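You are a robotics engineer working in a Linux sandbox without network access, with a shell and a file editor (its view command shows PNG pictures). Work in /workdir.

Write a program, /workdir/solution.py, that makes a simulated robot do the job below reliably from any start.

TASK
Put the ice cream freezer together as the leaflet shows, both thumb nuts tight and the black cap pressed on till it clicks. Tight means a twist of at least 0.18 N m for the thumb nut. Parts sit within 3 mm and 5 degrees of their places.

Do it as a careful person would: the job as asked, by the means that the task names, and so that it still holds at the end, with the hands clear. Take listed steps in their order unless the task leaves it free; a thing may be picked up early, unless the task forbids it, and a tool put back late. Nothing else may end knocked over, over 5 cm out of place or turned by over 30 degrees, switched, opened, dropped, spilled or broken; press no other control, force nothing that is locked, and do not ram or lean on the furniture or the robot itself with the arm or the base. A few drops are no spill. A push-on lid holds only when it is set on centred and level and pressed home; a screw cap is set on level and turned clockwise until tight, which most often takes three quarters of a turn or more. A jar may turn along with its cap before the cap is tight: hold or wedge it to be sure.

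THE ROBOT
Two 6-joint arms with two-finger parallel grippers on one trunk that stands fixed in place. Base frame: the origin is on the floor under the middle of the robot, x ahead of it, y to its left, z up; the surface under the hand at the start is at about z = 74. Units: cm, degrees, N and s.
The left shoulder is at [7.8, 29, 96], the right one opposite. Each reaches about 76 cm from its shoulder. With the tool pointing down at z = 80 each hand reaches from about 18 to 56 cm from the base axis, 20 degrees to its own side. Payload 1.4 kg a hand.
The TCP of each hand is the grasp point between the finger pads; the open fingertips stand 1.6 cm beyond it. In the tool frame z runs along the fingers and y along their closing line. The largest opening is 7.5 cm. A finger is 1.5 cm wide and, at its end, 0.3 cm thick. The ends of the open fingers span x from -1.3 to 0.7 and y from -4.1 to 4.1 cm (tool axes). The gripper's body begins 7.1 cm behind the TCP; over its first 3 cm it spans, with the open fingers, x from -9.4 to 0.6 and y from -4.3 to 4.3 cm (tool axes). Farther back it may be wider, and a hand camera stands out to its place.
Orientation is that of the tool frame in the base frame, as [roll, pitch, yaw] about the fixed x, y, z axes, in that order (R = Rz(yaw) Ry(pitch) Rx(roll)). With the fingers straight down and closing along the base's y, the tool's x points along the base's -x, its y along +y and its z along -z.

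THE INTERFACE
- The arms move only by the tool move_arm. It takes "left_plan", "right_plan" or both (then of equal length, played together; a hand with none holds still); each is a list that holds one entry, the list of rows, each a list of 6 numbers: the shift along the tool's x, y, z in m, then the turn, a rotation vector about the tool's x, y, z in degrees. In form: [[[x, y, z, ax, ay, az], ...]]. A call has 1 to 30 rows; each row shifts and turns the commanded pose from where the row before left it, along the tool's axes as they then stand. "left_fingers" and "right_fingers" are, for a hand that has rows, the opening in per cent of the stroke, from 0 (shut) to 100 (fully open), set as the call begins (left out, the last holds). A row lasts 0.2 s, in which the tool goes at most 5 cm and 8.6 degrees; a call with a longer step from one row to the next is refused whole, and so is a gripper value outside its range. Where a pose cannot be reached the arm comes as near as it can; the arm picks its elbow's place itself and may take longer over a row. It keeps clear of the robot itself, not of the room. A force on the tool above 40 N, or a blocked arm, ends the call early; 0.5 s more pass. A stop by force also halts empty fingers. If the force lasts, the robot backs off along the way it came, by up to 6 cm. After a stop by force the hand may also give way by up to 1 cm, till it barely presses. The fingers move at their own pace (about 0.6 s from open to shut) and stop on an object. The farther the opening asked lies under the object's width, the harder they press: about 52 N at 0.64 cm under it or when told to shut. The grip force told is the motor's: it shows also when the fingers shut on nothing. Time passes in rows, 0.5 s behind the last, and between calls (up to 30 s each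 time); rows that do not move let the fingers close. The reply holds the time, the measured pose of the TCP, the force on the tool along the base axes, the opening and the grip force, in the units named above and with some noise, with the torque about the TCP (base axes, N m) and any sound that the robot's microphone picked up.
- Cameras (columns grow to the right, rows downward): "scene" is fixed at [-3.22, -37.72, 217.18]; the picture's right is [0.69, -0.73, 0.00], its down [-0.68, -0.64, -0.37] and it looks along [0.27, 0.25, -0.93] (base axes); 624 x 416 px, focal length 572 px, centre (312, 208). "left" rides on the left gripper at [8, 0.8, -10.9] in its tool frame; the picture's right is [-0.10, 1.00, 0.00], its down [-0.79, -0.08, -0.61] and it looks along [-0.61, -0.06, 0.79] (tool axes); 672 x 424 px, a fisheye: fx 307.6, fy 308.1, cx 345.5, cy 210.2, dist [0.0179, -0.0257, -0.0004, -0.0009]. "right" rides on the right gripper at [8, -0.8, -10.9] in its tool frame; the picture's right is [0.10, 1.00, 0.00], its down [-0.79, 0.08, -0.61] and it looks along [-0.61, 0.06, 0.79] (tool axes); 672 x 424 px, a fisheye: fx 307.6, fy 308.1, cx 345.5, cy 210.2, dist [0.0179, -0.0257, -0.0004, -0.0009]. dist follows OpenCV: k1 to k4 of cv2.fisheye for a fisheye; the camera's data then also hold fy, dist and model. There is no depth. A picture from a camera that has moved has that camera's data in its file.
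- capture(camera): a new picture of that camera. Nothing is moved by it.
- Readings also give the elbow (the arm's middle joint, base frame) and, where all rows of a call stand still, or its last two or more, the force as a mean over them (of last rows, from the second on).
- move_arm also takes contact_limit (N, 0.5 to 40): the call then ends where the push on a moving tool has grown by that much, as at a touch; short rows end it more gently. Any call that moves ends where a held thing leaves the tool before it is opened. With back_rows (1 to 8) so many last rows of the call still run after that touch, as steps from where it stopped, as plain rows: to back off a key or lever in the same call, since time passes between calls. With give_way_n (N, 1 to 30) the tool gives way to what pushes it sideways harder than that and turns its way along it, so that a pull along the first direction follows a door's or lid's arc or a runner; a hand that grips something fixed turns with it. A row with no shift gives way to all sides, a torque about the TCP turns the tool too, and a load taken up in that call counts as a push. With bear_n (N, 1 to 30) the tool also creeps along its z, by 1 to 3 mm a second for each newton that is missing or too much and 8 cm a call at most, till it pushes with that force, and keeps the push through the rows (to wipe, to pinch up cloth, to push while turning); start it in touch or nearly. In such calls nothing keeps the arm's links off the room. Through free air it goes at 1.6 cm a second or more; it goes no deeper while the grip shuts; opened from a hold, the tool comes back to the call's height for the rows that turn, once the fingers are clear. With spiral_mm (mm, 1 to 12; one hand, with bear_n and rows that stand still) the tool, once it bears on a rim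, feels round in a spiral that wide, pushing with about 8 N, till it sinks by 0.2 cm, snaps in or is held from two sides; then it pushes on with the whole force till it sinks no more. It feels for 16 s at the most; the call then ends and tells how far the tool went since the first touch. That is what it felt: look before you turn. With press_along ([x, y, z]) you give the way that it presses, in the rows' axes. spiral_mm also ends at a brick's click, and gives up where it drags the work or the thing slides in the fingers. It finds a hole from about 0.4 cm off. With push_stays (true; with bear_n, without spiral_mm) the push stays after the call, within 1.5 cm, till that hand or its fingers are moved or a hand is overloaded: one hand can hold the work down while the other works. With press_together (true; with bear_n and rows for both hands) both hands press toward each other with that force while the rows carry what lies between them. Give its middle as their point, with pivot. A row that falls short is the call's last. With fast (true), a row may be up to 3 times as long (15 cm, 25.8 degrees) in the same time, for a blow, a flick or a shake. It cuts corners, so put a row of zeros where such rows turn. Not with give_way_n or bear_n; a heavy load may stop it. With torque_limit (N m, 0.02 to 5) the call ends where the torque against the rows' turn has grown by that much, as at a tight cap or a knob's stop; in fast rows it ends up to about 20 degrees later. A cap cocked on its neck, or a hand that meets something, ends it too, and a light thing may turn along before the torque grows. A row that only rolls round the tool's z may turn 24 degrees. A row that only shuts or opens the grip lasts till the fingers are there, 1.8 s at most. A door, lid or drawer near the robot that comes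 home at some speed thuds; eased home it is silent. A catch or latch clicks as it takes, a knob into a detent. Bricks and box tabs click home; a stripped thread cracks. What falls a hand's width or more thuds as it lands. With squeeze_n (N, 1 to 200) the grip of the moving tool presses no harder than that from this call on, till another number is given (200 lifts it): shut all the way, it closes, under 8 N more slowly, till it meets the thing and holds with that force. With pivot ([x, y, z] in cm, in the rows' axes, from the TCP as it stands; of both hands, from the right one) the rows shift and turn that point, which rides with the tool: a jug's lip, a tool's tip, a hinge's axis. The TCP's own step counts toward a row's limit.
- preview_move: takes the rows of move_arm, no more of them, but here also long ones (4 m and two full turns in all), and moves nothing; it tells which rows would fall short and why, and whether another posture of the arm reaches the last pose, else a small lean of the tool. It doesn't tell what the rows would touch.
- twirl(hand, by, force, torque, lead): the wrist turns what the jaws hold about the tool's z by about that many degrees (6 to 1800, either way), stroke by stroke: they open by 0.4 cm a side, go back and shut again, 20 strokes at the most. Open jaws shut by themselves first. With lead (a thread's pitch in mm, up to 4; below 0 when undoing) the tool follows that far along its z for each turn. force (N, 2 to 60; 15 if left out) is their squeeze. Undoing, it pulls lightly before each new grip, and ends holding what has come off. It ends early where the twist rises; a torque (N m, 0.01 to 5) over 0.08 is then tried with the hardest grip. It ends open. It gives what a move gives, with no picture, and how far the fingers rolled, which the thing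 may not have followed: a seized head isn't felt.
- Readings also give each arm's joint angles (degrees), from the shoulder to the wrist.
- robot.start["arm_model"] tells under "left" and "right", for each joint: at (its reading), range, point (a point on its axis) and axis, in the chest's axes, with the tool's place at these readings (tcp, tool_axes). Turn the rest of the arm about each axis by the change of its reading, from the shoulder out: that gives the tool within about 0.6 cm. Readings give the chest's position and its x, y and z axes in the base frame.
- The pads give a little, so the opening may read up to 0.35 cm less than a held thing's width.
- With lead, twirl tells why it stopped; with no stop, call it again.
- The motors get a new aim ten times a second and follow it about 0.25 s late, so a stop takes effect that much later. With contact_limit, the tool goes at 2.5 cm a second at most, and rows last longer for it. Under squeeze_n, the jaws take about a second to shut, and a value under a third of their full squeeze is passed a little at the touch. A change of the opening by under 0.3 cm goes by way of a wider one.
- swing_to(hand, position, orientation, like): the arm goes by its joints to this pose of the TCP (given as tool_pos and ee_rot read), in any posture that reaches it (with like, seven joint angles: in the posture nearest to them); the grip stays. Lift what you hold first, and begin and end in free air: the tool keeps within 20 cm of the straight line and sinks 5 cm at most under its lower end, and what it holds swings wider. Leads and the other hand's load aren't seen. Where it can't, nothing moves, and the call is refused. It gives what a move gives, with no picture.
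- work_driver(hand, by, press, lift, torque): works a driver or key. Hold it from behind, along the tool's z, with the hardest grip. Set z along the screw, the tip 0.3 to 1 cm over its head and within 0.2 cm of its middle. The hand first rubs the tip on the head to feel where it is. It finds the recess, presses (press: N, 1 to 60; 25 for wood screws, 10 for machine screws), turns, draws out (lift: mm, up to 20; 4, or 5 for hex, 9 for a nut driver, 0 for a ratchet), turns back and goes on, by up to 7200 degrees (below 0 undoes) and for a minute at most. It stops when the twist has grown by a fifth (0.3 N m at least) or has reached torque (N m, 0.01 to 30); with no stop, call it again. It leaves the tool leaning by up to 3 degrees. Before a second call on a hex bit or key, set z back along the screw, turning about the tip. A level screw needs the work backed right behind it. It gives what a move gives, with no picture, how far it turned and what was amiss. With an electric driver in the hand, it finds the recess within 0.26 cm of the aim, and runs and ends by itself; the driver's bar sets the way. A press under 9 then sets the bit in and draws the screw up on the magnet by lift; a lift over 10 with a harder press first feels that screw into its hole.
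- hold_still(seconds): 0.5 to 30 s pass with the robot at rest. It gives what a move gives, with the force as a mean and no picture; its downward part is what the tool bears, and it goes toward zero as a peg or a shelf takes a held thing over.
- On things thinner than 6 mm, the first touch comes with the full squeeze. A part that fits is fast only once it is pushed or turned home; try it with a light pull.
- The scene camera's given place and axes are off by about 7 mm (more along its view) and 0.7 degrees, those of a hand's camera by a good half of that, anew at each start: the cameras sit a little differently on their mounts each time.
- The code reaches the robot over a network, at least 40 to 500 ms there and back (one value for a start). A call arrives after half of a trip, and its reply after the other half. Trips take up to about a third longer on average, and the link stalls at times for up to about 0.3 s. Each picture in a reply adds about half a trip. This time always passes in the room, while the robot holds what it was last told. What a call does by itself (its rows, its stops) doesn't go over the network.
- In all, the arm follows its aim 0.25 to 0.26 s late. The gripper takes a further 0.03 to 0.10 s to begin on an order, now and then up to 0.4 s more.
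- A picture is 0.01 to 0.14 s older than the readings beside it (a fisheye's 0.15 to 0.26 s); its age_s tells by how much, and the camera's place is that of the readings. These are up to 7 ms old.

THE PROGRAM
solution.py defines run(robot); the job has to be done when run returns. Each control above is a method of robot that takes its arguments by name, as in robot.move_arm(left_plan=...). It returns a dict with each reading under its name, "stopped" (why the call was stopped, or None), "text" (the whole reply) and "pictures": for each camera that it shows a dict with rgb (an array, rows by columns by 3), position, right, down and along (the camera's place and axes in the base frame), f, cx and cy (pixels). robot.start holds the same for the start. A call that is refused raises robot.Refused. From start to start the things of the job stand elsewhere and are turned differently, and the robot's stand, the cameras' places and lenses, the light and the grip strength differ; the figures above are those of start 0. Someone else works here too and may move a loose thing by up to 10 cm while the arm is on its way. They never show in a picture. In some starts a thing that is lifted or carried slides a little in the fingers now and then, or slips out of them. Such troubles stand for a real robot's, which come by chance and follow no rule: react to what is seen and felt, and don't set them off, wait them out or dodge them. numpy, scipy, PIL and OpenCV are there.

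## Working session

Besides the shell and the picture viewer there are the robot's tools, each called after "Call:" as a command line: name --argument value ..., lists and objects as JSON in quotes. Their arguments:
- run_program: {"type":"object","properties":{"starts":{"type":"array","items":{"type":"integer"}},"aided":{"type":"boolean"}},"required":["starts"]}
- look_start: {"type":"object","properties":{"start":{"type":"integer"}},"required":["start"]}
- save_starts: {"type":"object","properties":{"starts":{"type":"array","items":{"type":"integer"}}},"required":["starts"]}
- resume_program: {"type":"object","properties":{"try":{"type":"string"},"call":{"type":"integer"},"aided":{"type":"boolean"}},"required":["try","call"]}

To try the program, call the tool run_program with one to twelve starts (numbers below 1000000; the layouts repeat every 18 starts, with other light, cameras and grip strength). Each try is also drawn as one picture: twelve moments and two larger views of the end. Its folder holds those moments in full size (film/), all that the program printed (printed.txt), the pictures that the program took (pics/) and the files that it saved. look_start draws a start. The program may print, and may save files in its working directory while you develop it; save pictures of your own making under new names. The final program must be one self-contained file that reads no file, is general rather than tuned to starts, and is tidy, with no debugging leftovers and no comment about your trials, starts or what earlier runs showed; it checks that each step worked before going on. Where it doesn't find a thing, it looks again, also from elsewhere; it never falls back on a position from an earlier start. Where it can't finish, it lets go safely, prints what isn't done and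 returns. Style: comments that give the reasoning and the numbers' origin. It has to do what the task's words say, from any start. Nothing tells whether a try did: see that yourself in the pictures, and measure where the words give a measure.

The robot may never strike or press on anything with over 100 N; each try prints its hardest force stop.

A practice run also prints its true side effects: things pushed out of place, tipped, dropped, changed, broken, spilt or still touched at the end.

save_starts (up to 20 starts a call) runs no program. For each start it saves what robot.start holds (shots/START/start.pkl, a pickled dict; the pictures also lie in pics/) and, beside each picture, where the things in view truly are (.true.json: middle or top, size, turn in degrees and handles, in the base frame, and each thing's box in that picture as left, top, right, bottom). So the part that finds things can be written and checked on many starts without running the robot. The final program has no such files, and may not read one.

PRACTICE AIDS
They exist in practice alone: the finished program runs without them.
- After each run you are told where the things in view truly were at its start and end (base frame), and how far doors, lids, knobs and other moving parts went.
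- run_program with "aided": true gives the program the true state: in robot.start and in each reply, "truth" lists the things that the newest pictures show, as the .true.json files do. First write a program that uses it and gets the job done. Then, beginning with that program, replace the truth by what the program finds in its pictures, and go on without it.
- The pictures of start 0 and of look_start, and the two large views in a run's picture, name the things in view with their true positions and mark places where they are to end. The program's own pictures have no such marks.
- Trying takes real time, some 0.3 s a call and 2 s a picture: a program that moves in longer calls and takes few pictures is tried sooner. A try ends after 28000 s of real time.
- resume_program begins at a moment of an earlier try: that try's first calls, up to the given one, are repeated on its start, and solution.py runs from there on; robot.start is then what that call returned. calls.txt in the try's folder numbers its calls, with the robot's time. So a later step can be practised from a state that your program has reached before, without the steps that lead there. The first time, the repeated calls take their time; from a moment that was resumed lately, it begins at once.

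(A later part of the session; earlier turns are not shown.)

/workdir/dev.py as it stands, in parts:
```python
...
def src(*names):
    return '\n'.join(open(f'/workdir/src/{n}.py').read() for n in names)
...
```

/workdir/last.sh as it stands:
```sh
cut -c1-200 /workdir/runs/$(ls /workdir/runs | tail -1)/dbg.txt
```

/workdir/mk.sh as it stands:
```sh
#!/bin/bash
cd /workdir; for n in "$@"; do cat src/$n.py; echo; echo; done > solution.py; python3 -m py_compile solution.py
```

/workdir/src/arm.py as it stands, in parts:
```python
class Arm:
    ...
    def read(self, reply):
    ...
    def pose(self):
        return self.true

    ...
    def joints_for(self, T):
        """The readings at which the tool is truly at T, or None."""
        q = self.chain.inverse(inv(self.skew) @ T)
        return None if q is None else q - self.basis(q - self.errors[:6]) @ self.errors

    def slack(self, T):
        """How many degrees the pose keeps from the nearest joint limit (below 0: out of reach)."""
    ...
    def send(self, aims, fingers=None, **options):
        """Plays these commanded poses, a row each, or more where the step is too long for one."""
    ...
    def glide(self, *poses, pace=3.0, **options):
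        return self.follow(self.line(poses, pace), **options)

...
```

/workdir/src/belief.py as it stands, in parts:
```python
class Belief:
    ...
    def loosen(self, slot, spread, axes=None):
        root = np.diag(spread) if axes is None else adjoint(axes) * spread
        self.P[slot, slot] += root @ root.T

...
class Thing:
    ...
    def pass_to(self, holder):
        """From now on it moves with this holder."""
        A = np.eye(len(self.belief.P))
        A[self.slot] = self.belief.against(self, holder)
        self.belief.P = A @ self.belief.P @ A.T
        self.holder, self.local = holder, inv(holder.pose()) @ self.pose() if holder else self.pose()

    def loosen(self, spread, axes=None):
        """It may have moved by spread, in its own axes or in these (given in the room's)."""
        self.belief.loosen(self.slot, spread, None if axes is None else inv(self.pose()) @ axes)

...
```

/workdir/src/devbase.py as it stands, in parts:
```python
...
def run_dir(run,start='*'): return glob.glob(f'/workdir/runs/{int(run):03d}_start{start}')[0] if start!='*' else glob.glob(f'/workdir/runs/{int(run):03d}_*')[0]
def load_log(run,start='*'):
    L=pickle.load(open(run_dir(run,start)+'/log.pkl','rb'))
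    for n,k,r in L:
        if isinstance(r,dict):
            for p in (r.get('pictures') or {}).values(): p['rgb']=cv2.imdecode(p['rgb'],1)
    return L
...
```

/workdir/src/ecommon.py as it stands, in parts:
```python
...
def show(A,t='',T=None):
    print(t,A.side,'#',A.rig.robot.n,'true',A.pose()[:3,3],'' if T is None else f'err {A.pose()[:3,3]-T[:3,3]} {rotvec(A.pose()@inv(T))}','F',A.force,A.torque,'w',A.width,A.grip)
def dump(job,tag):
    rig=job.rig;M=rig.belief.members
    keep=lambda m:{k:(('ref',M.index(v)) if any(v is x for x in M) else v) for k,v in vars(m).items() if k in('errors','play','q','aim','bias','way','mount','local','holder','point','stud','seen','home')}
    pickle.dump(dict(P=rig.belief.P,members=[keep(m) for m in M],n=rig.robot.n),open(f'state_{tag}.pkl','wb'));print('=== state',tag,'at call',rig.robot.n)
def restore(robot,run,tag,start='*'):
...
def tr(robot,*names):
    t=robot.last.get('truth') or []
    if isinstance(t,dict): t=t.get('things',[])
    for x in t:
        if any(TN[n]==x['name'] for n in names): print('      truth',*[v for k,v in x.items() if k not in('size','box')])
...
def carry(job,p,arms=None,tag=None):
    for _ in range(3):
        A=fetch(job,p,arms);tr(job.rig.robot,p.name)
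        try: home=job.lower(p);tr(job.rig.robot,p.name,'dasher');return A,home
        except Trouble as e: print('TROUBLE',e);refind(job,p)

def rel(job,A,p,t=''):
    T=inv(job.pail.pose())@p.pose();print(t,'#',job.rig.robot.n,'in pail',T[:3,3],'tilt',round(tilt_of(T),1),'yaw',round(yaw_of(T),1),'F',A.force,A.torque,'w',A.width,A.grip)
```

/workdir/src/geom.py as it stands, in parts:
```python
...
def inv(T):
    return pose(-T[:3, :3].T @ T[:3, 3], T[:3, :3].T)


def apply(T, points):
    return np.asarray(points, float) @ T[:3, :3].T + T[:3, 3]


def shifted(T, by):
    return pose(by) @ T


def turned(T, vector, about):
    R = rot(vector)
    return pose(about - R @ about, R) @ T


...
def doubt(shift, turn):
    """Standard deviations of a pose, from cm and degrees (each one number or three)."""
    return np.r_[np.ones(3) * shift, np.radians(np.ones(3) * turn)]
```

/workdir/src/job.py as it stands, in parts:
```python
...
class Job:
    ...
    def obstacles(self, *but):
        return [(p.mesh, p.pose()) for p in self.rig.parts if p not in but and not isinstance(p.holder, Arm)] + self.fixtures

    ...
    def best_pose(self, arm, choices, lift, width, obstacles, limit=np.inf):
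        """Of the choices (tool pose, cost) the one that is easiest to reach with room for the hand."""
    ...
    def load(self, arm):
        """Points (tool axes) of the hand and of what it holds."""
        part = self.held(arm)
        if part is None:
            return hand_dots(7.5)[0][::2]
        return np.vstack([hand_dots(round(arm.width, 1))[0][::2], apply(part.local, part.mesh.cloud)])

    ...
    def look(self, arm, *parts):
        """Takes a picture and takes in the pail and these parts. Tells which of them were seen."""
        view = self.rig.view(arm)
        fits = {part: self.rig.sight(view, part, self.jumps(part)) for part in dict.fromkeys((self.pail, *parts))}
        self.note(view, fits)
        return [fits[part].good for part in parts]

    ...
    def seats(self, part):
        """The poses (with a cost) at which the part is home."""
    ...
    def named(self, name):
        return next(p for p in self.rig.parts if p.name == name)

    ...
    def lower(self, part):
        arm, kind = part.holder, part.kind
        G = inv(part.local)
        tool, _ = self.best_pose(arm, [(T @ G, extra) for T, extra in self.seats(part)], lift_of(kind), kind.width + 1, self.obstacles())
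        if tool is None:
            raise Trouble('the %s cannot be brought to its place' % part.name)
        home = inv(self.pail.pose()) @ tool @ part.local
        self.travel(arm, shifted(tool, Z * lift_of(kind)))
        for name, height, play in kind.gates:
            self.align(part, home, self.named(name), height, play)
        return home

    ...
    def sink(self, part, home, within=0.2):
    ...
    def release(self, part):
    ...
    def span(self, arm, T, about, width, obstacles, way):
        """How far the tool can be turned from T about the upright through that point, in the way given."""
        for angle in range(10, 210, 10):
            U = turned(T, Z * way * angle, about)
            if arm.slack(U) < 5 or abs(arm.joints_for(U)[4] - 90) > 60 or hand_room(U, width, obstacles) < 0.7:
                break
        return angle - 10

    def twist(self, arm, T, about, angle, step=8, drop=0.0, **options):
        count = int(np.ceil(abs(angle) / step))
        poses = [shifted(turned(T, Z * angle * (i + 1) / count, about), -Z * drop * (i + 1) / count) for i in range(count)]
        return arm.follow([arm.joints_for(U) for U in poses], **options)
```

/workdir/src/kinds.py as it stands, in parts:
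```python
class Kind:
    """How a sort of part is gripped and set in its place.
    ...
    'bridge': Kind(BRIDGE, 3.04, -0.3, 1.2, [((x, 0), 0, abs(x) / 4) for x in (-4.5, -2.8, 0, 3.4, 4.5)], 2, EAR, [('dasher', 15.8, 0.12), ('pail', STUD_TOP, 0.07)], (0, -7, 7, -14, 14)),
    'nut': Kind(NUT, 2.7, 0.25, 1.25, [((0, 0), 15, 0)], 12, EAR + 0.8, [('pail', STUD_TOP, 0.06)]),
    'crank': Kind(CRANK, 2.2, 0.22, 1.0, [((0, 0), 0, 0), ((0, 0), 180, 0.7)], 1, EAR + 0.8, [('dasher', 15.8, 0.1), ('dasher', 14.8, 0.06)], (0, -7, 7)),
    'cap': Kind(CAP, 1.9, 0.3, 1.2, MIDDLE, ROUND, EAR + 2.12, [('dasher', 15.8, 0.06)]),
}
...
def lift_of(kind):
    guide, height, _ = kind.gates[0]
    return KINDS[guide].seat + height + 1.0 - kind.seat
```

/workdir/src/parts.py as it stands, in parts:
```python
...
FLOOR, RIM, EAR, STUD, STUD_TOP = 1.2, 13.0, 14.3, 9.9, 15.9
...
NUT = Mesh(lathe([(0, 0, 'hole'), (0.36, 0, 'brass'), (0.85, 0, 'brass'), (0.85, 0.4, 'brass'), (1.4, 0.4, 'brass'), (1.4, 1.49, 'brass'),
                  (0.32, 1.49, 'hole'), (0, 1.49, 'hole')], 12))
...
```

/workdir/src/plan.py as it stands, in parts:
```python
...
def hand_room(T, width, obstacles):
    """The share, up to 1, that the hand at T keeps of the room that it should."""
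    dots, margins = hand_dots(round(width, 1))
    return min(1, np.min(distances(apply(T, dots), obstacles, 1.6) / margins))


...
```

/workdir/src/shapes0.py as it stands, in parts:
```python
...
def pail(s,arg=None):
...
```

```bash
cd /workdir && ./last.sh
```

```text
PICK nut right cost 1.1176722144165177 lean 7.9956559643918865 at [ 54.58 -28.8   75.93]
  see 117 right nut 92:0.96/0.6
  see 119 right nut 100:0.98/0.3
at grip right # 122 true [ 54.77 -28.82  75.84] err [ 0.19 -0.02 -0.08] [-0.01 -0.5  -0.06] F [ 0.3  0.4 -0.6] [ 0.04  0.05 -0.03] w 4.67 0.1
shut right # 123 true [ 54.78 -28.83  75.84] err [ 0.21 -0.03 -0.09] [ 0.   -0.43 -0.06] F [-1.8  1.4  0.4] [ 0.03  0.04 -0.04] w 2.5 53.1
  see 125 right nut 72:1.00/1.6
lifted right # 125 true [ 54.49 -28.84  77.86]  F [-2.1 -0.1 -2.3] [ 0.03 -0.07 -0.02] w 2.5 52.5
   in hand moved [ 0.04 -0.1   0.02 -0.02 -0.37 -3.49]
      truth thumb nut [54.2, -28.8, 76.8] -114.0 1 [76.1, 77.6]
      truth thumb nut [30.9, -7.7, 74.7] 133.0 0 [74.0, 75.5]
  see 127 right pail 272:0.97/0.7, nut 72:0.97/0.9
   gate pail 15.9 off [ 0.04 -0.43  0.8 ] [ 0.04  0.45 -0.7 ] F [-5.2 -4.2 -2.1]
  see 129 right pail 280:0.93/1.0, nut 74:0.95/0.6
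   gate pail 15.9 off [ 0.14 -0.01  0.18] [ 0.01 -0.18 -0.37] F [ 0.8 -0.7  0.7]
  see 131 right pail 290:0.92/0.9, nut 74:0.98/0.4
   gate pail 15.9 off [ 0.03  0.03 -0.08] [ 0.02 -0.04  0.  ] F [-1.9 -2.6 -0.9]
      truth dasher [44.1, 1.1, 83.5] -93.0 0 [75.6, 91.4]
      truth thumb nut [43.4, -8.8, 90.9] 176.0 0 [90.1, 91.7]
      truth thumb nut [30.9, -7.7, 74.7] 133.0 0 [74.0, 75.5]
=== state nut_held at call 131
   sunk 0 0.546066591879546 F [7.  4.3 9.6]
  see 133 right pail 300:0.92/0.8, nut 74:0.98/0.7
   seen [ 9.92 -0.01 15.68] 0.3327447395482279
      truth thumb nut [43.3, -8.9, 90.4] 175.0 0 [89.7, 91.2]
      truth thumb nut [30.9, -7.7, 74.7] 133.0 0 [74.0, 75.5]
=== state nut_on at call 133
span [0, 0] [ 27.74  36.13  70.01  75.48 100.49 101.55]
=== state nut_turned at call 133
```

```bash
cd /workdir && cat > off.py <<'E'
# offline access to a dumped state
from dev import *
exec(src('geom','vis','belief','parts','arm','plan','kinds','job','devbase','ecommon'))
def offline(run,tag,start='*',offset=0):
    L=load_log(run,start);n=pickle.load(open(run_dir(run,start)+f'/state_{tag}.pkl','rb'))['n']
    class R: pass
    r=R();r.start=L[n-offset][2];r.log=L
    return restore(r,run,tag,start)
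E
cat > t19.py <<'E'
from off import *
job,rig,P=offline(15,'nut_on',3,114);A=rig.right;p=P['nut'];T=A.pose();about=apply(job.pail.pose(),[p.stud,0,15]);obs=job.obstacles()
print(A.chain.low,A.chain.high)
for a in range(-200,200,20):
    U=turned(T,Z*a,about);print(a,round(A.slack(U),1),A.joints_for(U),[round(hand_room(U,3.6,[o]),2) for o in obs],round(hand_room(U,3.6,[]),2))
E
python3 t19.py
```

```text
Traceback (most recent call last):
  File "/workdir/t19.py", line 2, in <module>
    job,rig,P=offline(15,'nut_on',3,114);A=rig.right;p=P['nut'];T=A.pose();about=apply(job.pail.pose(),[p.stud,0,15]);obs=job.obstacles()
              ~~~~~~~^^^^^^^^^^^^^^^^^^^
  File "/workdir/off.py", line 8, in offline
    return restore(r,run,tag,start)
  File "<string>", line 1262, in restore
  File "<string>", line 613, in read
KeyError: 'left_tool_pos'
```

```bash
cd /workdir && sed -i "s/r.start=L\[n-offset\]\[2\]/r.start=[e[2] for e in L[:n-offset+1] if isinstance(e[2],dict) and 'left_tool_pos' in e[2]][-1]/" off.py && python3 t19.py; tail -5 runs/015_start3/calls.txt | cut -c1-150
```

```text
[-148.  -88.    2.  -88.    2. -118.] [173. 118. 175.  88. 178. 118.]
-200 15.6 [ 32.67  39.91  63.65  72.39  84.42 -53.22] [1, np.float64(0.38), 1, 1, 1, 1, 1, 1, 1] 1
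-180 13.3 [ 33.19  39.1   64.97  74.63  83.32 -72.9 ] [1, np.float64(0.45), 1, 1, 1, 1, 1, 1, 1] 1
-160 11.0 [ 33.41  38.12  66.59  77.01  83.21 -92.96] [1, np.float64(0.46), 1, 1, 1, 1, 1, 1, 1] 1
-140 4.7 [  33.28   37.11   68.32   79.22   84.14 -113.32] [1, np.float64(0.21), 1, 1, 1, 1, 1, 1, 1] 1
-120 -15.8 [  32.8    36.17   69.95   80.98   86.06 -133.89] [1, np.float64(0.59), 1, 1, 1, 1, 1, 1, 1] 1
-100 -36.5 [  32.02   35.41   71.28   82.04   88.75 -154.58] [1, np.float64(0.32), 1, 1, 1, 1, 1, 1, 1] 1
-80 -57.3 [  31.03   34.91   72.14   82.26   91.86 -175.36] [1, np.float64(0.13), 1, 1, 1, 1, 1, 1, 1] 1
-60 -45.9 [ 29.97  34.73  72.42  81.58  94.97 163.81] [1, np.float64(0.52), 1, 1, 1, 1, 1, 1, 1] 1
-40 -25.0 [ 28.99  34.89  72.11  80.08  97.67 142.96] [1, np.float64(0.51), 1, 1, 1, 1, 1, 1, 1] 1
-20 -4.2 [ 28.22  35.38  71.27  77.95  99.58 122.17] [1, np.float64(0.36), 1, 1, 1, 1, 1, 1, 1] 1
0 12.5 [ 27.74  36.14  70.    75.49 100.49 101.55] [1, np.float64(0.06), 1, 1, 1, 1, 1, 1, 1] 1
20 14.9 [ 27.62  37.09  68.44  73.04 100.3   81.24] [1, np.float64(0.29), 1, 1, 1, 1, 1, 1, 1] 1
40 17.0 [27.84 38.12 66.76 70.93 99.11 61.36] [1, np.float64(0.65), 1, 1, 1, 1, 1, 1, 1] 1
60 18.5 [28.37 39.12 65.14 69.39 97.1  41.9 ] [1, np.float64(0.43), 1, 1, 1, 1, 1, 1, 1] 1
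80 19.4 [29.14 39.95 63.77 68.57 94.53 22.81] [1, np.float64(0.38), 1, 1, 1, 1, 1, 1, 1] 1
100 19.4 [30.04 40.49 62.85 68.51 91.68  3.93] [1, np.float64(0.46), 1, 1, 1, 1, 1, 1, 1] 1
120 18.7 [ 31.    40.67  62.51  69.18  88.86 -14.92] [1, np.float64(0.33), 1, 1, 1, 1, 1, 1, 1] 1
140 17.4 [ 31.91  40.46  62.79  70.51  86.35 -33.92] [1, np.float64(0.39), 1, 1, 1, 1, 1, 1, 1] 1
160 15.6 [ 32.67  39.91  63.65  72.39  84.42 -53.22] [1, np.float64(0.38), 1, 1, 1, 1, 1, 1, 1] 1
180 13.3 [ 33.19  39.1   64.97  74.63  83.32 -72.9 ] [1, np.float64(0.45), 1, 1, 1, 1, 1, 1, 1] 1
129 194.7 s capture
130 196.0 s move_arm
131 196.0 s capture
132 197.7 s move_arm
133 197.7 s capture
```

```bash
cd /workdir && python3 - <<'E'
s=open('src/kinds.py').read()
s=s.replace("Kind(NUT, 2.7, 0.25, 1.25,","Kind(NUT, 2.7, 0.45, 1.05,")
open('src/kinds.py','w').write(s)
s=open('src/job.py').read()
s=s.replace("""        tool, _ = self.best_pose(arm, [(T @ G, extra) for T, extra in self.seats(part)], lift_of(kind), kind.width + 1, self.obstacles())
""","""        choices = [(T @ G, extra) for T, extra in self.seats(part)]
        if part.name == 'nut':  # begin with the wrist wound back, for a long first stroke
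            choices = [(T, extra + arm.joints_for(T)[5] / 60) for T, extra in choices if arm.slack(T) > 0]
        tool, _ = self.best_pose(arm, choices, lift_of(kind), kind.width + 1, self.obstacles(self.named('bridge')) if part.name == 'nut' else self.obstacles())
""")
open('src/job.py','w').write(s)
E
cat > src/e9.py <<'E'
def main(robot,start):
    job,rig,P=restore(robot,13,'bridge',3)
    job.pail.loosen(doubt(.15,.3))
    p=P['nut'];A,home=carry(job,p);dump(job,'nut_held')
    job.sink(p,home,0.65);tr(robot,'nut');dump(job,'nut_on')
    about=apply(job.pail.pose(),[p.stud,0,15]);T=A.pose();obs=job.obstacles(P['bridge'])
    sp=[job.span(A,T,about,3.6,obs,w) for w in(1,-1)];print('span',sp,A.q)
    a=min(180,sp[1])
    for k in range(int(a/45)):
        job.twist(A,shifted(T,-Z*.3),about,-45,free=False);T=turned(T,-Z*45,about);job.look(A,p);rel(job,A,p);tr(robot,'nut')
    dump(job,'nut_turned');a=a//45*45
    G=inv(p.pose())@A.pose();p.pass_to(job.pail)
    for k in range(12):
        A.send([A.aim]*2,fingers=3.6)
        job.twist(A,T,about,a);T=turned(T,Z*a,about)
        p.loosen(doubt((.03,.03,.1),(.3,.3,10)));job.look(A,p);rel(job,A,p,'free');tr(robot,'nut')
        T=shifted(T,Z*(p.pose()@G)[2,3]-Z*T[2,3]);A.glide(T)
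        A.send([A.aim]*2,fingers=0,squeeze_n=12);show(A,'shut',T);dump(job,f'shut{k}')
        r=job.twist(A,T,about,-a,free=False,torque_limit=0.12);T=turned(T,-Z*a,about);show(A,'turned',T)
        if A.halted: print(r['text']);break
    dump(job,'stopped');robot.capture(camera='right');tr(robot,'nut')
E
./mk.sh geom vis belief parts arm plan kinds job devbase ecommon e9
```

```text
(no output)
```

Call:
resume_program --try "runs/013_start3" --call 114 --aided true

```text
start 3: the program ran to its end; ended at 398 s after 98 calls; force stops 0; side effects: churn nut0 is still touched; picture: runs/016_start3/film.png
truly, at the start (base frame, cm): freezer pail middle [43.9, 1.1, 81.9], turned -94.0 degrees; cream canister middle [56.1, 28.6, 79.6], turned -137.0 degrees; dasher middle [23.8, 7.9, 81.9], turned -62.0 degrees; canister lid middle [38.4, 35.2, 75.2], turned -92.0 degrees; bridge middle [35.6, -30.2, 75.7], turned -111.0 degrees; crank middle [24.2, -8.9, 76.5], turned -97.0 degrees; thumb nut middle [54.6, -28.7, 74.7], turned -109.0 degrees; thumb nut middle [30.9, -7.7, 74.7], turned 133.0 degrees; crank cap middle [23.5, -24.9, 74.9], turned -177.0 degrees; bridge rest middle [35.6, -30.2, 74.6], turned -111.0 degrees
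truly, at the end (base frame, cm): freezer pail middle [43.9, 1.0, 81.9], turned -94.0 degrees; cream canister middle [44.0, 1.0, 80.8], turned -172.0 degrees; dasher middle [44.1, 1.1, 83.5], turned -94.0 degrees; canister lid middle [44.1, 1.1, 87.0], turned -146.0 degrees; bridge middle [44.0, 1.1, 88.8], turned -94.0 degrees; crank middle [24.2, -8.9, 76.5], turned -97.0 degrees; thumb nut middle [43.2, -8.8, 90.0], turned 13.0 degrees; thumb nut middle [30.9, -7.7, 74.7], turned 133.0 degrees; crank cap middle [23.5, -24.9, 74.9], turned -177.0 degrees; bridge rest middle [35.6, -30.2, 74.6], turned -111.0 degrees; leaflet middle [73.1, -11.4, 87.3], turned -88.0 degrees
```

```bash
cd /workdir && ./last.sh | grep -v "30.9, -7.7"
```

```text
PICK nut right cost 0.5057026372047737 lean 7.9956559643918865 at [ 54.56 -28.8   76.12]
  see 117 right nut 92:0.95/0.6
  see 119 right nut 99:0.98/0.3
at grip right # 122 true [ 54.64 -28.84  76.17] err [ 0.08 -0.04  0.04] [-0.06 -0.2   0.02] F [-3.9 -0.2  1.1] [-0.02  0.03 -0.06] w 4.67 0.0
shut right # 123 true [ 54.81 -28.85  76.15] err [ 0.25 -0.05  0.03] [ 0.06 -0.62  0.14] F [0.  0.9 1.8] [-0.01  0.1  -0.02] w 2.5 52.8
  see 125 right nut 79:0.96/2.4
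lifted right # 125 true [ 54.47 -28.88  77.94]  F [ 0.2 -0.5 -3.9] [-0.06 -0.02  0.01] w 2.5 53.1
   in hand moved [ 0.03 -0.12 -0.07  0.53 -0.28 -5.78]
      truth thumb nut [54.1, -28.8, 76.5] -116.0 0 [75.8, 77.3]
  see 127 right pail 612:0.80/1.2, nut 79:0.96/0.9
   gate pail 15.9 off [ 0.08 -0.07  0.79] [ 0.52  0.12 -0.89] F [7.8 4.1 2. ]
  see 129 right pail 614:0.82/1.0, nut 77:0.97/1.1
   gate pail 15.9 off [ 0.07 -0.04  0.33] [ 0.08 -0.16 -0.12] F [5.9 3.4 1.6]
  see 131 right pail 615:0.84/0.6, nut 80:0.95/0.5
   gate pail 15.9 off [0.07 0.07 0.2 ] [ 0.12 -0.14 -0.21] F [3.2 1.6 1.4]
      truth dasher [44.1, 1.1, 83.5] -93.0 0 [75.6, 91.4]
      truth thumb nut [43.3, -8.8, 91.2] -35.0 0 [90.5, 92.0]
=== state nut_held at call 131
   sunk 0 0.5233752461973591 F [6.6 3.5 3.5]
  see 133 right pail 617:0.80/0.7, nut 80:0.93/0.8
   seen [ 9.86  0.03 15.65] 0.9034507020954008
      truth thumb nut [43.3, -8.8, 90.4] -35.0 0 [89.7, 91.2]
=== state nut_on at call 133
span [60, 160] [ 32.49  38.35  65.36  70.06  85.59 -45.68]
  see 135 right pail 632:0.80/0.9, nut 80:0.96/0.9
 # 135 in pail [ 9.91  0.04 15.67] tilt 0.8 yaw 15.6 F [-4.5 -1.7 -0.3] [-0.04  0.02  0.06] w 2.5 53.0
      truth thumb nut [43.3, -8.8, 90.4] -79.0 0 [89.7, 91.2]
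  see 137 right pail 684:0.77/1.1, nut 80:0.93/0.8
 # 137 in pail [ 9.94  0.02 15.67] tilt 0.8 yaw -29.8 F [6.1 5.3 1.7] [-0.11  0.16  0.07] w 2.5 53.1
      truth thumb nut [43.3, -8.8, 90.4] -124.0 0 [89.7, 91.2]
  see 139 right pail 327:0.93/1.2, nut 79:0.98/0.6
 # 139 in pail [ 9.93  0.02 15.65] tilt 0.5 yaw -74.8 F [5.  3.5 2.1] [-0.09 -0.04  0.05] w 2.5 52.8
      truth thumb nut [43.3, -8.8, 90.4] -169.0 0 [89.7, 91.2]
=== state nut_turned at call 139
  see 142 right pail 602:0.83/1.6, nut 107:0.97/1.0
free # 142 in pail [ 9.93  0.01 15.72] tilt 0.5 yaw -75.9 F [6.2 2.3 2.1] [-0.01 -0.01 -0.07] w 3.58 0.0
      truth thumb nut [43.3, -8.8, 90.4] -169.0 0 [89.7, 91.2]
shut right # 144 true [43.43 -8.45 91.91] err [ 0.02 -0.04 -0.05] [-0.2  -0.2   0.07] F [4.3 1.1 0. ] [ 0.06 -0.02  0.07] w 2.56 8.5
=== state shut0 at call 144
turned right # 145 true [43.55 -9.07 91.85] err [ 0.    0.09 -0.11] [-0.23 -0.16  0.53] F [5.8 3.6 1.9] [-0.02 -0.02  0.05] w 2.56 8.5
  see 148 right pail 598:0.80/1.3, nut 105:0.91/0.9
free # 148 in pail [ 9.92 -0.01 15.65] tilt 0.5 yaw -78.6 F [5.5 2.9 1. ] [-0.05  0.   -0.08] w 3.55 0.1
      truth thumb nut [43.3, -8.8, 90.4] 57.0 0 [89.6, 91.1]
shut right # 150 true [43.37 -8.49 92.08] err [-0.03 -0.08  0.18] [-0.17  0.04  0.27] F [-3.5 -3.   0. ] [ 0.11 -0.05 -0.05] w 2.56 9.9
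=== state shut1 at call 150
turned right # 151 true [43.49 -8.96 92.04] err [-0.05  0.2   0.15] [-0.14 -0.24  0.6 ] F [5.6 4.8 1.6] [-0.08  0.03  0.08] w 2.56 9.9
  see 154 right pail 597:0.83/1.2, nut 100:0.99/0.5
free # 154 in pail [ 9.93 -0.01 15.62] tilt 0.5 yaw -75.2 F [5.  2.1 0.2] [-0.01 -0.06 -0.01] w 3.65 0.1
      truth thumb nut [43.3, -8.8, 90.3] -78.0 0 [89.6, 91.1]
shut right # 156 true [43.37 -8.52 91.75] err [-0.03 -0.11 -0.12] [-0.19  0.03  0.25] F [ 0.7 -1.1  0.1] [ 0.04 -0.05 -0.04] w 2.53 14.6
=== state shut2 at call 156
turned right # 157 true [43.47 -8.99 91.72] err [-0.08  0.17 -0.16] [-0.21  0.09  0.56] F [3.9 2.9 0.1] [ 0.03 -0.01  0.06] w 2.53 15.0
  see 160 right pail 598:0.81/0.6, nut 103:0.92/1.5
free # 160 in pail [ 9.91 -0.   15.54] tilt 0.5 yaw -64.8 F [4.5 2.7 1.5] [ 0.   -0.04 -0.03] w 3.65 0.0
      truth thumb nut [43.3, -8.8, 90.3] 147.0 0 [89.5, 91.0]
shut right # 162 true [43.36 -8.57 91.74] err [-0.04 -0.15 -0.06] [ 0.02  0.08 -0.08] F [6.5 3.  0.9] [0.03 0.1  0.05] w 2.53 14.2
=== state shut3 at call 162
turned right # 163 true [43.43 -8.92 91.7 ] err [-0.12  0.24 -0.1 ] [-0.19 -0.29  0.78] F [5.8 4.9 0.6] [-0.05  0.11  0.06] w 2.53 14.3
  see 166 right pail 595:0.79/0.9, nut 106:0.97/1.0
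free # 166 in pail [ 9.93 -0.   15.53] tilt 0.5 yaw -74.1 F [4.3 2.  0.3] [-0.04 -0.04 -0.05] w 3.65 0.1
      truth thumb nut [43.3, -8.8, 90.3] 12.0 0 [89.5, 91.0]
shut right # 168 true [43.42 -8.3  91.92] err [0.01 0.12 0.13] [-0.34 -0.4   0.55] F [-2.5 -1.   0.3] [ 0.1  -0.08 -0.01] w 2.53 14.8
=== state shut4 at call 168
turned right # 169 true [43.59 -9.14 91.88] err [0.04 0.02 0.09] [-0.21 -0.41  0.31] F [6.  3.4 0.7] [-0.05  0.13  0.07] w 2.53 14.6
  see 172 right pail 596:0.81/0.5, nut 101:0.94/1.3
free # 172 in pail [ 9.92  0.01 15.48] tilt 0.6 yaw -62.6 F [6.5 3.2 0.9] [-0.02 -0.1  -0.04] w 3.62 0.0
      truth thumb nut [43.3, -8.8, 90.2] -123.0 0 [89.5, 91.0]
shut right # 174 true [43.37 -8.5  91.71] err [-0.03 -0.08 -0.04] [-0.1   0.12  0.32] F [ 2.9  1.2 -0.7] [-0.02  0.03 -0.06] w 2.53 14.3
=== state shut5 at call 174
turned right # 175 true [43.47 -8.96 91.64] err [-0.08  0.2  -0.11] [-0.25 -0.    0.92] F [ 2.4  3.7 -0.8] [ 0.05 -0.13  0.08] w 2.53 14.0
  see 178 right pail 587:0.83/0.4, nut 106:0.97/1.3
free # 178 in pail [ 9.93  0.02 15.45] tilt 0.7 yaw -74.3 F [5.3 1.8 1.6] [-0.03 -0.05 -0.07] w 3.62 0.0
      truth thumb nut [43.3, -8.8, 90.2] 102.0 0 [89.4, 90.9]
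shut right # 180 true [43.42 -8.3  91.49] err [ 0.01  0.11 -0.22] [-0.06  0.16  0.29] F [-2.5 -2.   0.1] [ 0.04 -0.04 -0.05] w 2.53 14.6
=== state shut6 at call 180
turned right # 181 true [43.58 -9.11 91.5 ] err [ 0.03  0.05 -0.21] [-0.36 -0.18  0.49] F [10.3  7.6  2.2] [-0.15  0.16  0.06] w 2.53 14.5
  see 184 right pail 578:0.81/0.4, nut 104:0.94/0.7
free # 184 in pail [ 9.93 -0.   15.41] tilt 0.6 yaw -75.2 F [ 2.6  0.5 -0.8] [-0.02 -0.01 -0.02] w 3.65 0.2
      truth thumb nut [43.3, -8.8, 90.1] -33.0 0 [89.4, 90.9]
shut right # 186 true [43.47 -8.23 91.74] err [0.07 0.19 0.06] [ 0.43 -0.35  0.07] F [4.9 3.1 1.3] [ 0.02  0.09 -0.08] w 2.53 14.0
=== state shut7 at call 186
turned right # 187 true [43.62 -9.19 91.69] err [ 0.08 -0.03  0.01] [-0.7 -0.4  0.5] F [5.8 3.7 0.8] [-0.1   0.    0.11] w 2.53 15.0
  see 190 right pail 588:0.80/0.4, nut 105:0.99/0.4
free # 190 in pail [ 9.93  0.   15.38] tilt 0.6 yaw -74.4 F [ 3.7  0.9 -0.3] [-0.02 -0.03 -0.05] w 3.62 0.1
      truth thumb nut [43.3, -8.8, 90.1] -168.0 0 [89.4, 90.9]
shut right # 192 true [43.39 -8.37 91.83] err [-0.02  0.05  0.18] [-0.1  -0.02  0.13] F [-5.7 -4.  -0.4] [ 0.06 -0.07 -0.05] w 2.53 13.8
=== state shut8 at call 192
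turned right # 193 true [43.55 -9.07 91.78] err [0.   0.09 0.13] [-0.37 -0.18  0.65] F [3.9 3.5 1.2] [-0.03  0.03  0.07] w 2.53 14.0
  see 196 right pail 583:0.80/0.8, nut 90:0.89/0.5
free # 196 in pail [ 9.93  0.01 15.34] tilt 0.6 yaw -71.8 F [6.2 2.8 0.7] [-0.06 -0.02 -0.04] w 3.65 0.0
      truth thumb nut [43.3, -8.8, 90.1] 57.0 0 [89.3, 90.8]
shut right # 198 true [43.44 -8.36 91.71] err [0.04 0.06 0.1 ] [ 0.1  -0.03  0.17] F [5.8 2.4 1.4] [-0.02  0.09 -0.05] w 2.53 13.8
=== state shut9 at call 198
turned right # 199 true [43.54 -9.08 91.63] err [-0.01  0.08  0.02] [-0.36 -0.43  0.64] F [6.3 4.3 0.5] [-0.13  0.08  0.11] w 2.53 14.4
  see 202 right pail 581:0.78/0.6, nut 94:0.96/0.5
free # 202 in pail [ 9.93  0.   15.3 ] tilt 0.7 yaw -73.0 F [ 2.8  1.7 -0.3] [ 0.03 -0.08 -0.07] w 3.65 0.0
      truth thumb nut [43.3, -8.8, 90.0] -77.0 0 [89.3, 90.8]
shut right # 204 true [43.39 -8.33 91.6 ] err [-0.02  0.09  0.02] [ 0.23 -0.33  0.21] F [-0.3 -1.4  0.4] [ 0.03 -0.05 -0.02] w 2.53 14.6
=== state shut10 at call 204
turned right # 205 true [43.53 -9.08 91.57] err [-0.01  0.07 -0.  ] [-0.35 -0.07  0.63] F [6.1 3.4 0.4] [-0.09  0.06  0.08] w 2.53 14.4
  see 208 right pail 575:0.80/0.3, nut 92:0.89/0.7
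free # 208 in pail [ 9.93 -0.   15.25] tilt 0.7 yaw -70.2 F [ 1.   0.3 -1.8] [ 0.02 -0.08 -0.05] w 3.65 0.1
      truth thumb nut [43.2, -8.8, 90.0] 148.0 0 [89.2, 90.7]
shut right # 210 true [43.45 -8.16 91.59] err [0.04 0.26 0.08] [ 0.27 -0.07 -0.01] F [-1.5 -1.7  1.3] [0.06 0.11 0.  ] w 2.53 14.7
=== state shut11 at call 210
turned right # 211 true [43.65 -9.23 91.53] err [ 0.1  -0.08  0.01] [-0.44 -0.48  0.63] F [3.8 2.8 0.7] [ 0.02 -0.1   0.07] w 2.53 14.4
=== state stopped at call 211
      truth thumb nut [43.2, -8.8, 90.0] 13.0 0 [89.2, 90.7]
```

```bash
cd /workdir && cat > src/e9.py <<'E'
def main(robot,start):
    job,rig,P=restore(robot,16,'stopped',3)
    p=P['nut'];A=rig.right;about=apply(job.pail.pose(),[p.stud,0,15]);T=A.pose();a=170
    for k in range(6):
        A.send([A.aim]*2,fingers=3.6)
        job.twist(A,T,about,a);T=turned(T,Z*a,about)
        p.loosen(doubt((.03,.03,.1),(.3,.3,10)));job.look(A,p);rel(job,A,p,'free');tr(robot,'nut')
        T=shifted(T,-Z*.045);A.glide(T)
        A.send([A.aim]*2,fingers=0,squeeze_n=12);show(A,'shut',T);dump(job,f'shut{k}')
        r=job.twist(A,T,about,-a,free=False,torque_limit=0.12);T=turned(T,-Z*a,about);show(A,'turned',T)
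        if A.halted: print(r['text']);break
    dump(job,'stopped');robot.capture(camera='right');tr(robot,'nut')
    A.send([A.aim]*2,fingers=3.6);T=A.pose();job.twist(A,T,about,60);T=turned(T,Z*60,about);robot.capture(camera='right');tr(robot,'nut')
    A.send([A.aim]*3,fingers=0,squeeze_n=200);show(A,'shut',T);dump(job,'tight')
    for k in range(25):
        job.twist(A,T,about,-1.5,free=False);T=turned(T,-Z*1.5,about);show(A,'turned',T);print('      about the nut',A.torque[2]+np.cross((A.pose()[:3,3]-about)/100,A.force)[2],'q6',A.q[5]);robot.capture(camera='right');tr(robot,'nut')
E
./mk.sh geom vis belief parts arm plan kinds job devbase ecommon e9
```

```text
(no output)
```

Call:
resume_program --try "runs/016_start3" --call 211 --aided true

```text
start 3: the program ran to its end; ended at 489 s after 73 calls; force stops 0; side effects: churn nut0 is still touched; picture: runs/017_start3/film.png
truly, at the start (base frame, cm): freezer pail middle [43.9, 1.1, 81.9], turned -94.0 degrees; cream canister middle [56.1, 28.6, 79.6], turned -137.0 degrees; dasher middle [23.8, 7.9, 81.9], turned -62.0 degrees; canister lid middle [38.4, 35.2, 75.2], turned -92.0 degrees; bridge middle [35.6, -30.2, 75.7], turned -111.0 degrees; crank middle [24.2, -8.9, 76.5], turned -97.0 degrees; thumb nut middle [54.6, -28.7, 74.7], turned -109.0 degrees; thumb nut middle [30.9, -7.7, 74.7], turned 133.0 degrees; crank cap middle [23.5, -24.9, 74.9], turned -177.0 degrees; bridge rest middle [35.6, -30.2, 74.6], turned -111.0 degrees
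truly, at the end (base frame, cm): freezer pail middle [43.9, 1.0, 81.9], turned -94.0 degrees; cream canister middle [44.0, 1.0, 80.8], turned -172.0 degrees; dasher middle [44.1, 1.1, 83.5], turned -94.0 degrees; canister lid middle [44.1, 1.1, 87.0], turned -147.0 degrees; bridge middle [44.0, 1.1, 88.8], turned -94.0 degrees; crank middle [24.2, -8.9, 76.5], turned -97.0 degrees; thumb nut middle [43.1, -8.8, 89.8], turned -66.0 degrees; thumb nut middle [30.9, -7.7, 74.7], turned 133.0 degrees; crank cap middle [23.5, -24.9, 74.9], turned -177.0 degrees; bridge rest middle [35.6, -30.2, 74.6], turned -111.0 degrees; leaflet middle [73.1, -11.4, 87.3], turned -88.0 degrees
```

```bash
cd /workdir && ./last.sh | grep -v "30.9, -7.7"
```

```text
  see 214 right pail 593:0.79/1.1, nut 94:0.97/1.4
free # 214 in pail [ 9.92  0.02 15.25] tilt 0.4 yaw -71.9 F [6.2 3.5 0.6] [-0.04 -0.02 -0.04] w 3.65 0.1
      truth thumb nut [43.2, -8.8, 90.0] 13.0 0 [89.2, 90.7]
shut right # 216 true [43.04 -8.23 91.5 ] err [-0.1   0.1   0.03] [-0.09  0.3   0.25] F [-5.3 -2.4 -0.2] [ 0.08 -0.11 -0.01] w 2.62 9.1
=== state shut0 at call 216
turned right # 217 true [43.73 -9.31 91.4 ] err [ 0.1  -0.05 -0.07] [-0.36 -0.06  0.61] F [ 2.4  1.3 -0.6] [-0.02 -0.12  0.06] w 2.59 8.7
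  see 220 right pail 573:0.80/0.5, nut 85:0.97/1.0
free # 220 in pail [ 9.93  0.04 15.22] tilt 0.3 yaw -64.2 F [4.9 3.2 0.3] [-0.04 -0.03 -0.04] w 3.58 0.1
      truth thumb nut [43.2, -8.8, 89.9] -157.0 0 [89.2, 90.7]
shut right # 222 true [43.17 -8.34 91.44] err [ 0.03 -0.01  0.02] [ 0.17 -0.23  0.11] F [3.6 1.5 0.9] [-0.05  0.05 -0.04] w 2.75 13.5
=== state shut1 at call 222
turned right # 223 true [43.57 -9.15 91.41] err [-0.06  0.11 -0.01] [-0.24 -0.23  0.88] F [5.4 4.6 0.8] [-0.04 -0.05  0.07] w 2.75 13.1
  see 226 right pail 604:0.79/0.4, nut 93:0.97/1.3
free # 226 in pail [ 9.93  0.03 15.17] tilt 0.3 yaw -52.5 F [5.4 3.  0.7] [-0.03 -0.06 -0.07] w 3.62 0.1
      truth thumb nut [43.2, -8.8, 89.9] 34.0 0 [89.1, 90.6]
shut right # 228 true [43.13 -8.27 91.21] err [-0.01  0.06 -0.16] [-0.03 -0.11  0.28] F [-2.2 -2.8  0.3] [ 0.06  0.02 -0.03] w 2.62 9.5
=== state shut2 at call 228
   # 229 move_arm stopped in row 14 (right hand): the torque grew by the amount asked; the commanded pose is now the measured one {'stopped in row 14 (right hand)': 'the torque grew by the amount aske
turned right # 229 true [43.89 -8.49 91.24] err [ 0.26  0.76 -0.14] [-0.21 -0.08 76.82] F [-0.1  0.1 -0.1] [ 0.11 -0.02 -0.06] w 2.53 13.5
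time: 453.0
left_tool_pos: [25.63, 49.53, 106.13]
left_ee_rot: [-178.9, 10.2, -130.0]
left_contact_force: [-1.1, 0.3, -0.4]
left_ft_torque: [-0.04, -0.04, 0.0]
left_gripper_width: 4.42
left_gripper_force: 0.1
left_joint angles: [-45.7, 4.1, 0.0, 80.6, 85.0, 89.7, 4.2]
left_elbow: [8.7, 32.81, 122.31]
right_tool_pos: [43.98, -8.56, 91.55]
right_ee_rot: [-177.6, 9.8, -159.4]
right_contact_force: [-0.1, 0.1, -0.1]
right_ft_torque: [0.11, -0.02, -0.06]
right_gripper_width: 2.53
right_gripper_force: 13.5
right_joint angles: [30.0, 39.6, 0.0, 65.1, 66.1, 94.0, 9.3]
right_elbow: [22.29, -20.59, 116.28]
right joints allow a turn about the tool's z of: [110.0, -130.0]
chest position: [0.01, -0.01, 95.99]
chest axes: [[1.0, 0.0, 0.0], [0.0, 1.0, 0.0], [0.0, 0.0, 1.0]]
stopped in row 14 (right hand): the torque grew by the amount asked; the commanded pose is now the measured one
=== state stopped at call 229
      truth thumb nut [43.2, -8.8, 89.8] -45.0 0 [89.1, 90.6]
      truth thumb nut [43.2, -8.8, 89.8] -45.0 0 [89.1, 90.6]
shut right # 234 true [43.39 -8.35 91.13] err [ 0.04 -0.16 -0.1 ] [-0.27 -0.   -0.05] F [5.8 2.4 0. ] [-0.02  0.16 -0.05] w 2.59 52.8
=== state tight at call 234
turned right # 235 true [43.41 -8.3  91.14] err [ 0.05 -0.11 -0.09] [-0.28 -0.15  0.62] F [ 3.3  1.  -1.6] [0.   0.09 0.1 ] w 2.59 53.0
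      about the nut 0.08367773568379738 q6 -47.02279603310928
      truth thumb nut [43.2, -8.8, 89.8] -45.0 0 [89.1, 90.6]
turned right # 237 true [43.42 -8.27 91.12] err [ 0.03 -0.08 -0.11] [-0.29 -0.18  0.71] F [ 0.8 -0.7  0.3] [0.03 0.21 0.09] w 2.56 52.7
      about the nut 0.08510747740557867 q6 -45.61473378532873
      truth thumb nut [43.2, -8.8, 89.8] -45.0 0 [89.1, 90.6]
turned right # 239 true [43.42 -8.27 91.09] err [ 0.02 -0.08 -0.14] [-0.3  -0.14  1.32] F [-4.1 -4.   0.5] [0.04 0.09 0.18] w 2.56 53.0
      about the nut 0.19911453773425075 q6 -44.74038735784073
      truth thumb nut [43.2, -8.8, 89.8] -45.0 0 [89.1, 90.6]
turned right # 241 true [43.46 -8.29 91.04] err [ 0.05 -0.09 -0.19] [-0.25 -0.2   1.13] F [-1.8 -1.9  0.5] [0.01 0.17 0.14] w 2.53 52.8
      about the nut 0.14709535517116615 q6 -43.139196903162514
      truth thumb nut [43.2, -8.8, 89.8] -45.0 0 [89.1, 90.6]
turned right # 243 true [43.52 -8.32 91.05] err [ 0.09 -0.13 -0.18] [-0.29 -0.25  1.48] F [-1.6 -2.  -0.7] [-0.01  0.27  0.15] w 2.53 53.0
      about the nut 0.15427929363113094 q6 -42.07399868349428
      truth thumb nut [43.2, -8.8, 89.8] -46.0 0 [89.1, 90.6]
turned right # 245 true [43.54 -8.33 91.05] err [ 0.09 -0.13 -0.18] [-0.31 -0.19  1.39] F [-2.9 -1.8  1.3] [-0.02  0.23  0.17] w 2.53 52.6
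      about the nut 0.18040422801338651 q6 -40.555620711828574
      truth thumb nut [43.2, -8.8, 89.8] -47.0 0 [89.1, 90.6]
turned right # 247 true [43.56 -8.32 91.07] err [ 0.09 -0.12 -0.16] [-0.41 -0.11  1.2 ] F [-3.1 -2.4  0.5] [-0.02  0.08  0.22] w 2.5 52.5
      about the nut 0.22995746547293616 q6 -38.89845365861032
      truth thumb nut [43.2, -8.8, 89.8] -48.0 0 [89.1, 90.6]
turned right # 249 true [43.56 -8.31 91.1 ] err [ 0.08 -0.11 -0.13] [-0.41 -0.28  1.48] F [ 1.2 -0.1  0.3] [0.02 0.27 0.18] w 2.5 52.5
      about the nut 0.17374489696780276 q6 -37.67873716283672
      truth thumb nut [43.2, -8.8, 89.8] -48.0 0 [89.1, 90.6]
turned right # 251 true [43.55 -8.29 91.08] err [ 0.06 -0.08 -0.15] [-0.35 -0.05  1.53] F [-6.5 -3.6 -0.4] [ 0.03 -0.02  0.22] w 2.5 53.0
      about the nut 0.24670219790411008 q6 -36.27616646134905
      truth thumb nut [43.2, -8.8, 89.8] -49.0 0 [89.1, 90.6]
turned right # 253 true [43.57 -8.26 91.11] err [ 0.06 -0.05 -0.12] [-0.4  -0.29  1.39] F [-0.3 -1.7  1.1] [-0.01  0.29  0.23] w 2.5 52.8
      about the nut 0.22764609797898186 q6 -34.64078514125541
      truth thumb nut [43.2, -8.8, 89.8] -51.0 0 [89.1, 90.6]
turned right # 255 true [43.57 -8.27 91.09] err [ 0.04 -0.05 -0.14] [-0.28 -0.21  1.95] F [-0.4  0.7 -0.8] [0.   0.24 0.28] w 2.5 52.8
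      about the nut 0.28379456526905095 q6 -33.763739810864024
      truth thumb nut [43.2, -8.8, 89.8] -51.0 0 [89.1, 90.6]
turned right # 257 true [43.58 -8.29 91.08] err [ 0.04 -0.07 -0.15] [-0.34 -0.24  1.94] F [-0.3 -0.9  0.2] [0.02 0.34 0.29] w 2.5 53.3
      about the nut 0.28938626071051565 q6 -32.314913845609205
      truth thumb nut [43.2, -8.8, 89.8] -53.0 0 [89.1, 90.6]
turned right # 259 true [43.59 -8.3  91.06] err [ 0.03 -0.08 -0.17] [-0.4  -0.27  1.93] F [-2.  -0.8  0.6] [0.09 0.34 0.36] w 2.5 53.3
      about the nut 0.3681754537026407 q6 -30.856762825236128
      truth thumb nut [43.2, -8.8, 89.8] -54.0 0 [89.1, 90.6]
turned right # 261 true [43.59 -8.28 91.09] err [ 0.02 -0.04 -0.14] [-0.51 -0.17  2.03] F [2.3 0.3 0.6] [0.05 0.24 0.3 ] w 2.5 53.0
      about the nut 0.2883980758976169 q6 -29.46851882495118
      truth thumb nut [43.2, -8.8, 89.8] -55.0 0 [89.1, 90.6]
turned right # 263 true [43.61 -8.31 91.08] err [ 0.02 -0.07 -0.15] [-0.38 -0.08  2.15] F [-0.6 -1.3  0.3] [0.02 0.35 0.33] w 2.5 52.9
      about the nut 0.32952868075071434 q6 -28.216829231912104
      truth thumb nut [43.2, -8.8, 89.8] -57.0 0 [89.1, 90.6]
turned right # 265 true [43.62 -8.32 91.09] err [ 0.02 -0.07 -0.14] [-0.45 -0.11  2.34] F [-0.4 -1.4  0.3] [0.09 0.37 0.38] w 2.5 53.3
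      about the nut 0.3780661828391307 q6 -26.95439582585519
      truth thumb nut [43.2, -8.8, 89.8] -58.0 0 [89.1, 90.6]
turned right # 267 true [43.64 -8.32 91.08] err [ 0.02 -0.06 -0.15] [-0.38 -0.11  2.34] F [-2.3 -2.5 -0.1] [0.   0.25 0.37] w 2.5 53.1
      about the nut 0.37384883093745935 q6 -25.541557439639373
      truth thumb nut [43.2, -8.8, 89.8] -59.0 0 [89.1, 90.6]
turned right # 269 true [43.63 -8.33 91.09] err [-0.   -0.07 -0.14] [-0.51 -0.23  2.61] F [-5.1 -3.6 -0.2] [0.05 0.37 0.42] w 2.5 52.7
      about the nut 0.43420603264287655 q6 -24.328686136609477
      truth thumb nut [43.2, -8.8, 89.8] -60.0 0 [89.1, 90.6]
turned right # 271 true [43.64 -8.33 91.08] err [-0.01 -0.06 -0.15] [-0.69 -0.04  2.61] F [-2.6 -2.2 -0.3] [0.02 0.37 0.39] w 2.5 53.0
      about the nut 0.3959424904692068 q6 -22.883149245670648
      truth thumb nut [43.2, -8.8, 89.8] -60.0 0 [89.1, 90.6]
turned right # 273 true [43.67 -8.32 91.11] err [ 0.01 -0.04 -0.12] [-0.6  -0.18  2.7 ] F [1.4 0.8 0. ] [0.06 0.43 0.43] w 2.5 52.7
      about the nut 0.42576236399876555 q6 -21.53796313062228
      truth thumb nut [43.2, -8.8, 89.8] -61.0 0 [89.1, 90.6]
turned right # 275 true [43.68 -8.33 91.12] err [ 0.   -0.05 -0.11] [-0.61 -0.13  3.01] F [-1.9 -0.9 -3. ] [0.01 0.37 0.47] w 2.5 52.8
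      about the nut 0.4760713118699047 q6 -20.40954167065937
      truth thumb nut [43.2, -8.8, 89.8] -62.0 0 [89.1, 90.6]
turned right # 277 true [43.71 -8.32 91.11] err [ 0.02 -0.03 -0.12] [-0.62 -0.2   2.89] F [ 2.  -0.2 -0.8] [0.08 0.38 0.44] w 2.5 52.7
      about the nut 0.42947915758131594 q6 -18.86461351040735
      truth thumb nut [43.2, -8.8, 89.8] -63.0 0 [89.1, 90.6]
turned right # 279 true [43.71 -8.33 91.12] err [ 0.01 -0.02 -0.11] [-0.56 -0.22  3.2 ] F [ 1.7  0.  -0.6] [0.06 0.44 0.54] w 2.5 52.5
      about the nut 0.5316973245256925 q6 -17.72679314286029
      truth thumb nut [43.2, -8.8, 89.8] -64.0 0 [89.1, 90.6]
turned right # 281 true [43.71 -8.34 91.12] err [-0.01 -0.02 -0.11] [-0.64 -0.23  3.38] F [ 2.3  0.1 -0.8] [0.08 0.39 0.51] w 2.5 53.0
      about the nut 0.49938213474094995 q6 -16.462966293732475
      truth thumb nut [43.2, -8.8, 89.8] -65.0 0 [89.1, 90.6]
turned right # 283 true [43.71 -8.35 91.11] err [-0.02 -0.02 -0.12] [-0.51 -0.19  3.8 ] F [-1.7 -1.1 -2.6] [0.02 0.3  0.57] w 2.5 52.4
      about the nut 0.5738717412117436 q6 -15.466099394742162
      truth thumb nut [43.1, -8.8, 89.8] -66.0 0 [89.1, 90.6]
```

```bash
cd /workdir && python3 - <<'E'
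s=open('src/kinds.py').read()
s=s.replace("1, EAR + 0.8, [('dasher', 15.8, 0.1), ('dasher', 14.8, 0.06)]","1, 15.25, [('dasher', 15.8, 0.1), ('dasher', 14.83, 0.06)]").replace("EAR + 2.12","16.45")
open('src/kinds.py','w').write(s)
E
cat > src/e9.py <<'E'
def main(robot,start):
    job,rig,P=restore(robot,16,'stopped',3)
    p=P['nut'];A=rig.right
    A.send([A.aim]*2,fingers=3.6,squeeze_n=200);A.glide(shifted(A.pose(),Z*3.5))
    p=P['crank'];A,home=carry(job,p);dump(job,'crank_held')
    job.sink(p,home);tr(robot,'crank')
    job.release(p);tr(robot,'crank','dasher');dump(job,'crank')
    p=P['cap'];A,home=carry(job,p);dump(job,'cap_held')
    job.sink(p,home,.8);tr(robot,'cap');dump(job,'cap_on')
    for f in (5,10,15,20,25,30):
        r=A.send([A.aim]*8,bear_n=f,press_along=list(-A.reading[2,:3]));job.look(A,p);rel(job,A,p,f'bear {f}');tr(robot,'cap')
        if 'click' in r['text']: print(r['text']);break
    dump(job,'pressed')
    job.release(p);tr(robot,'cap','crank','dasher')
E
./mk.sh geom vis belief parts arm plan kinds job devbase ecommon e9
```

```text
(no output)
```

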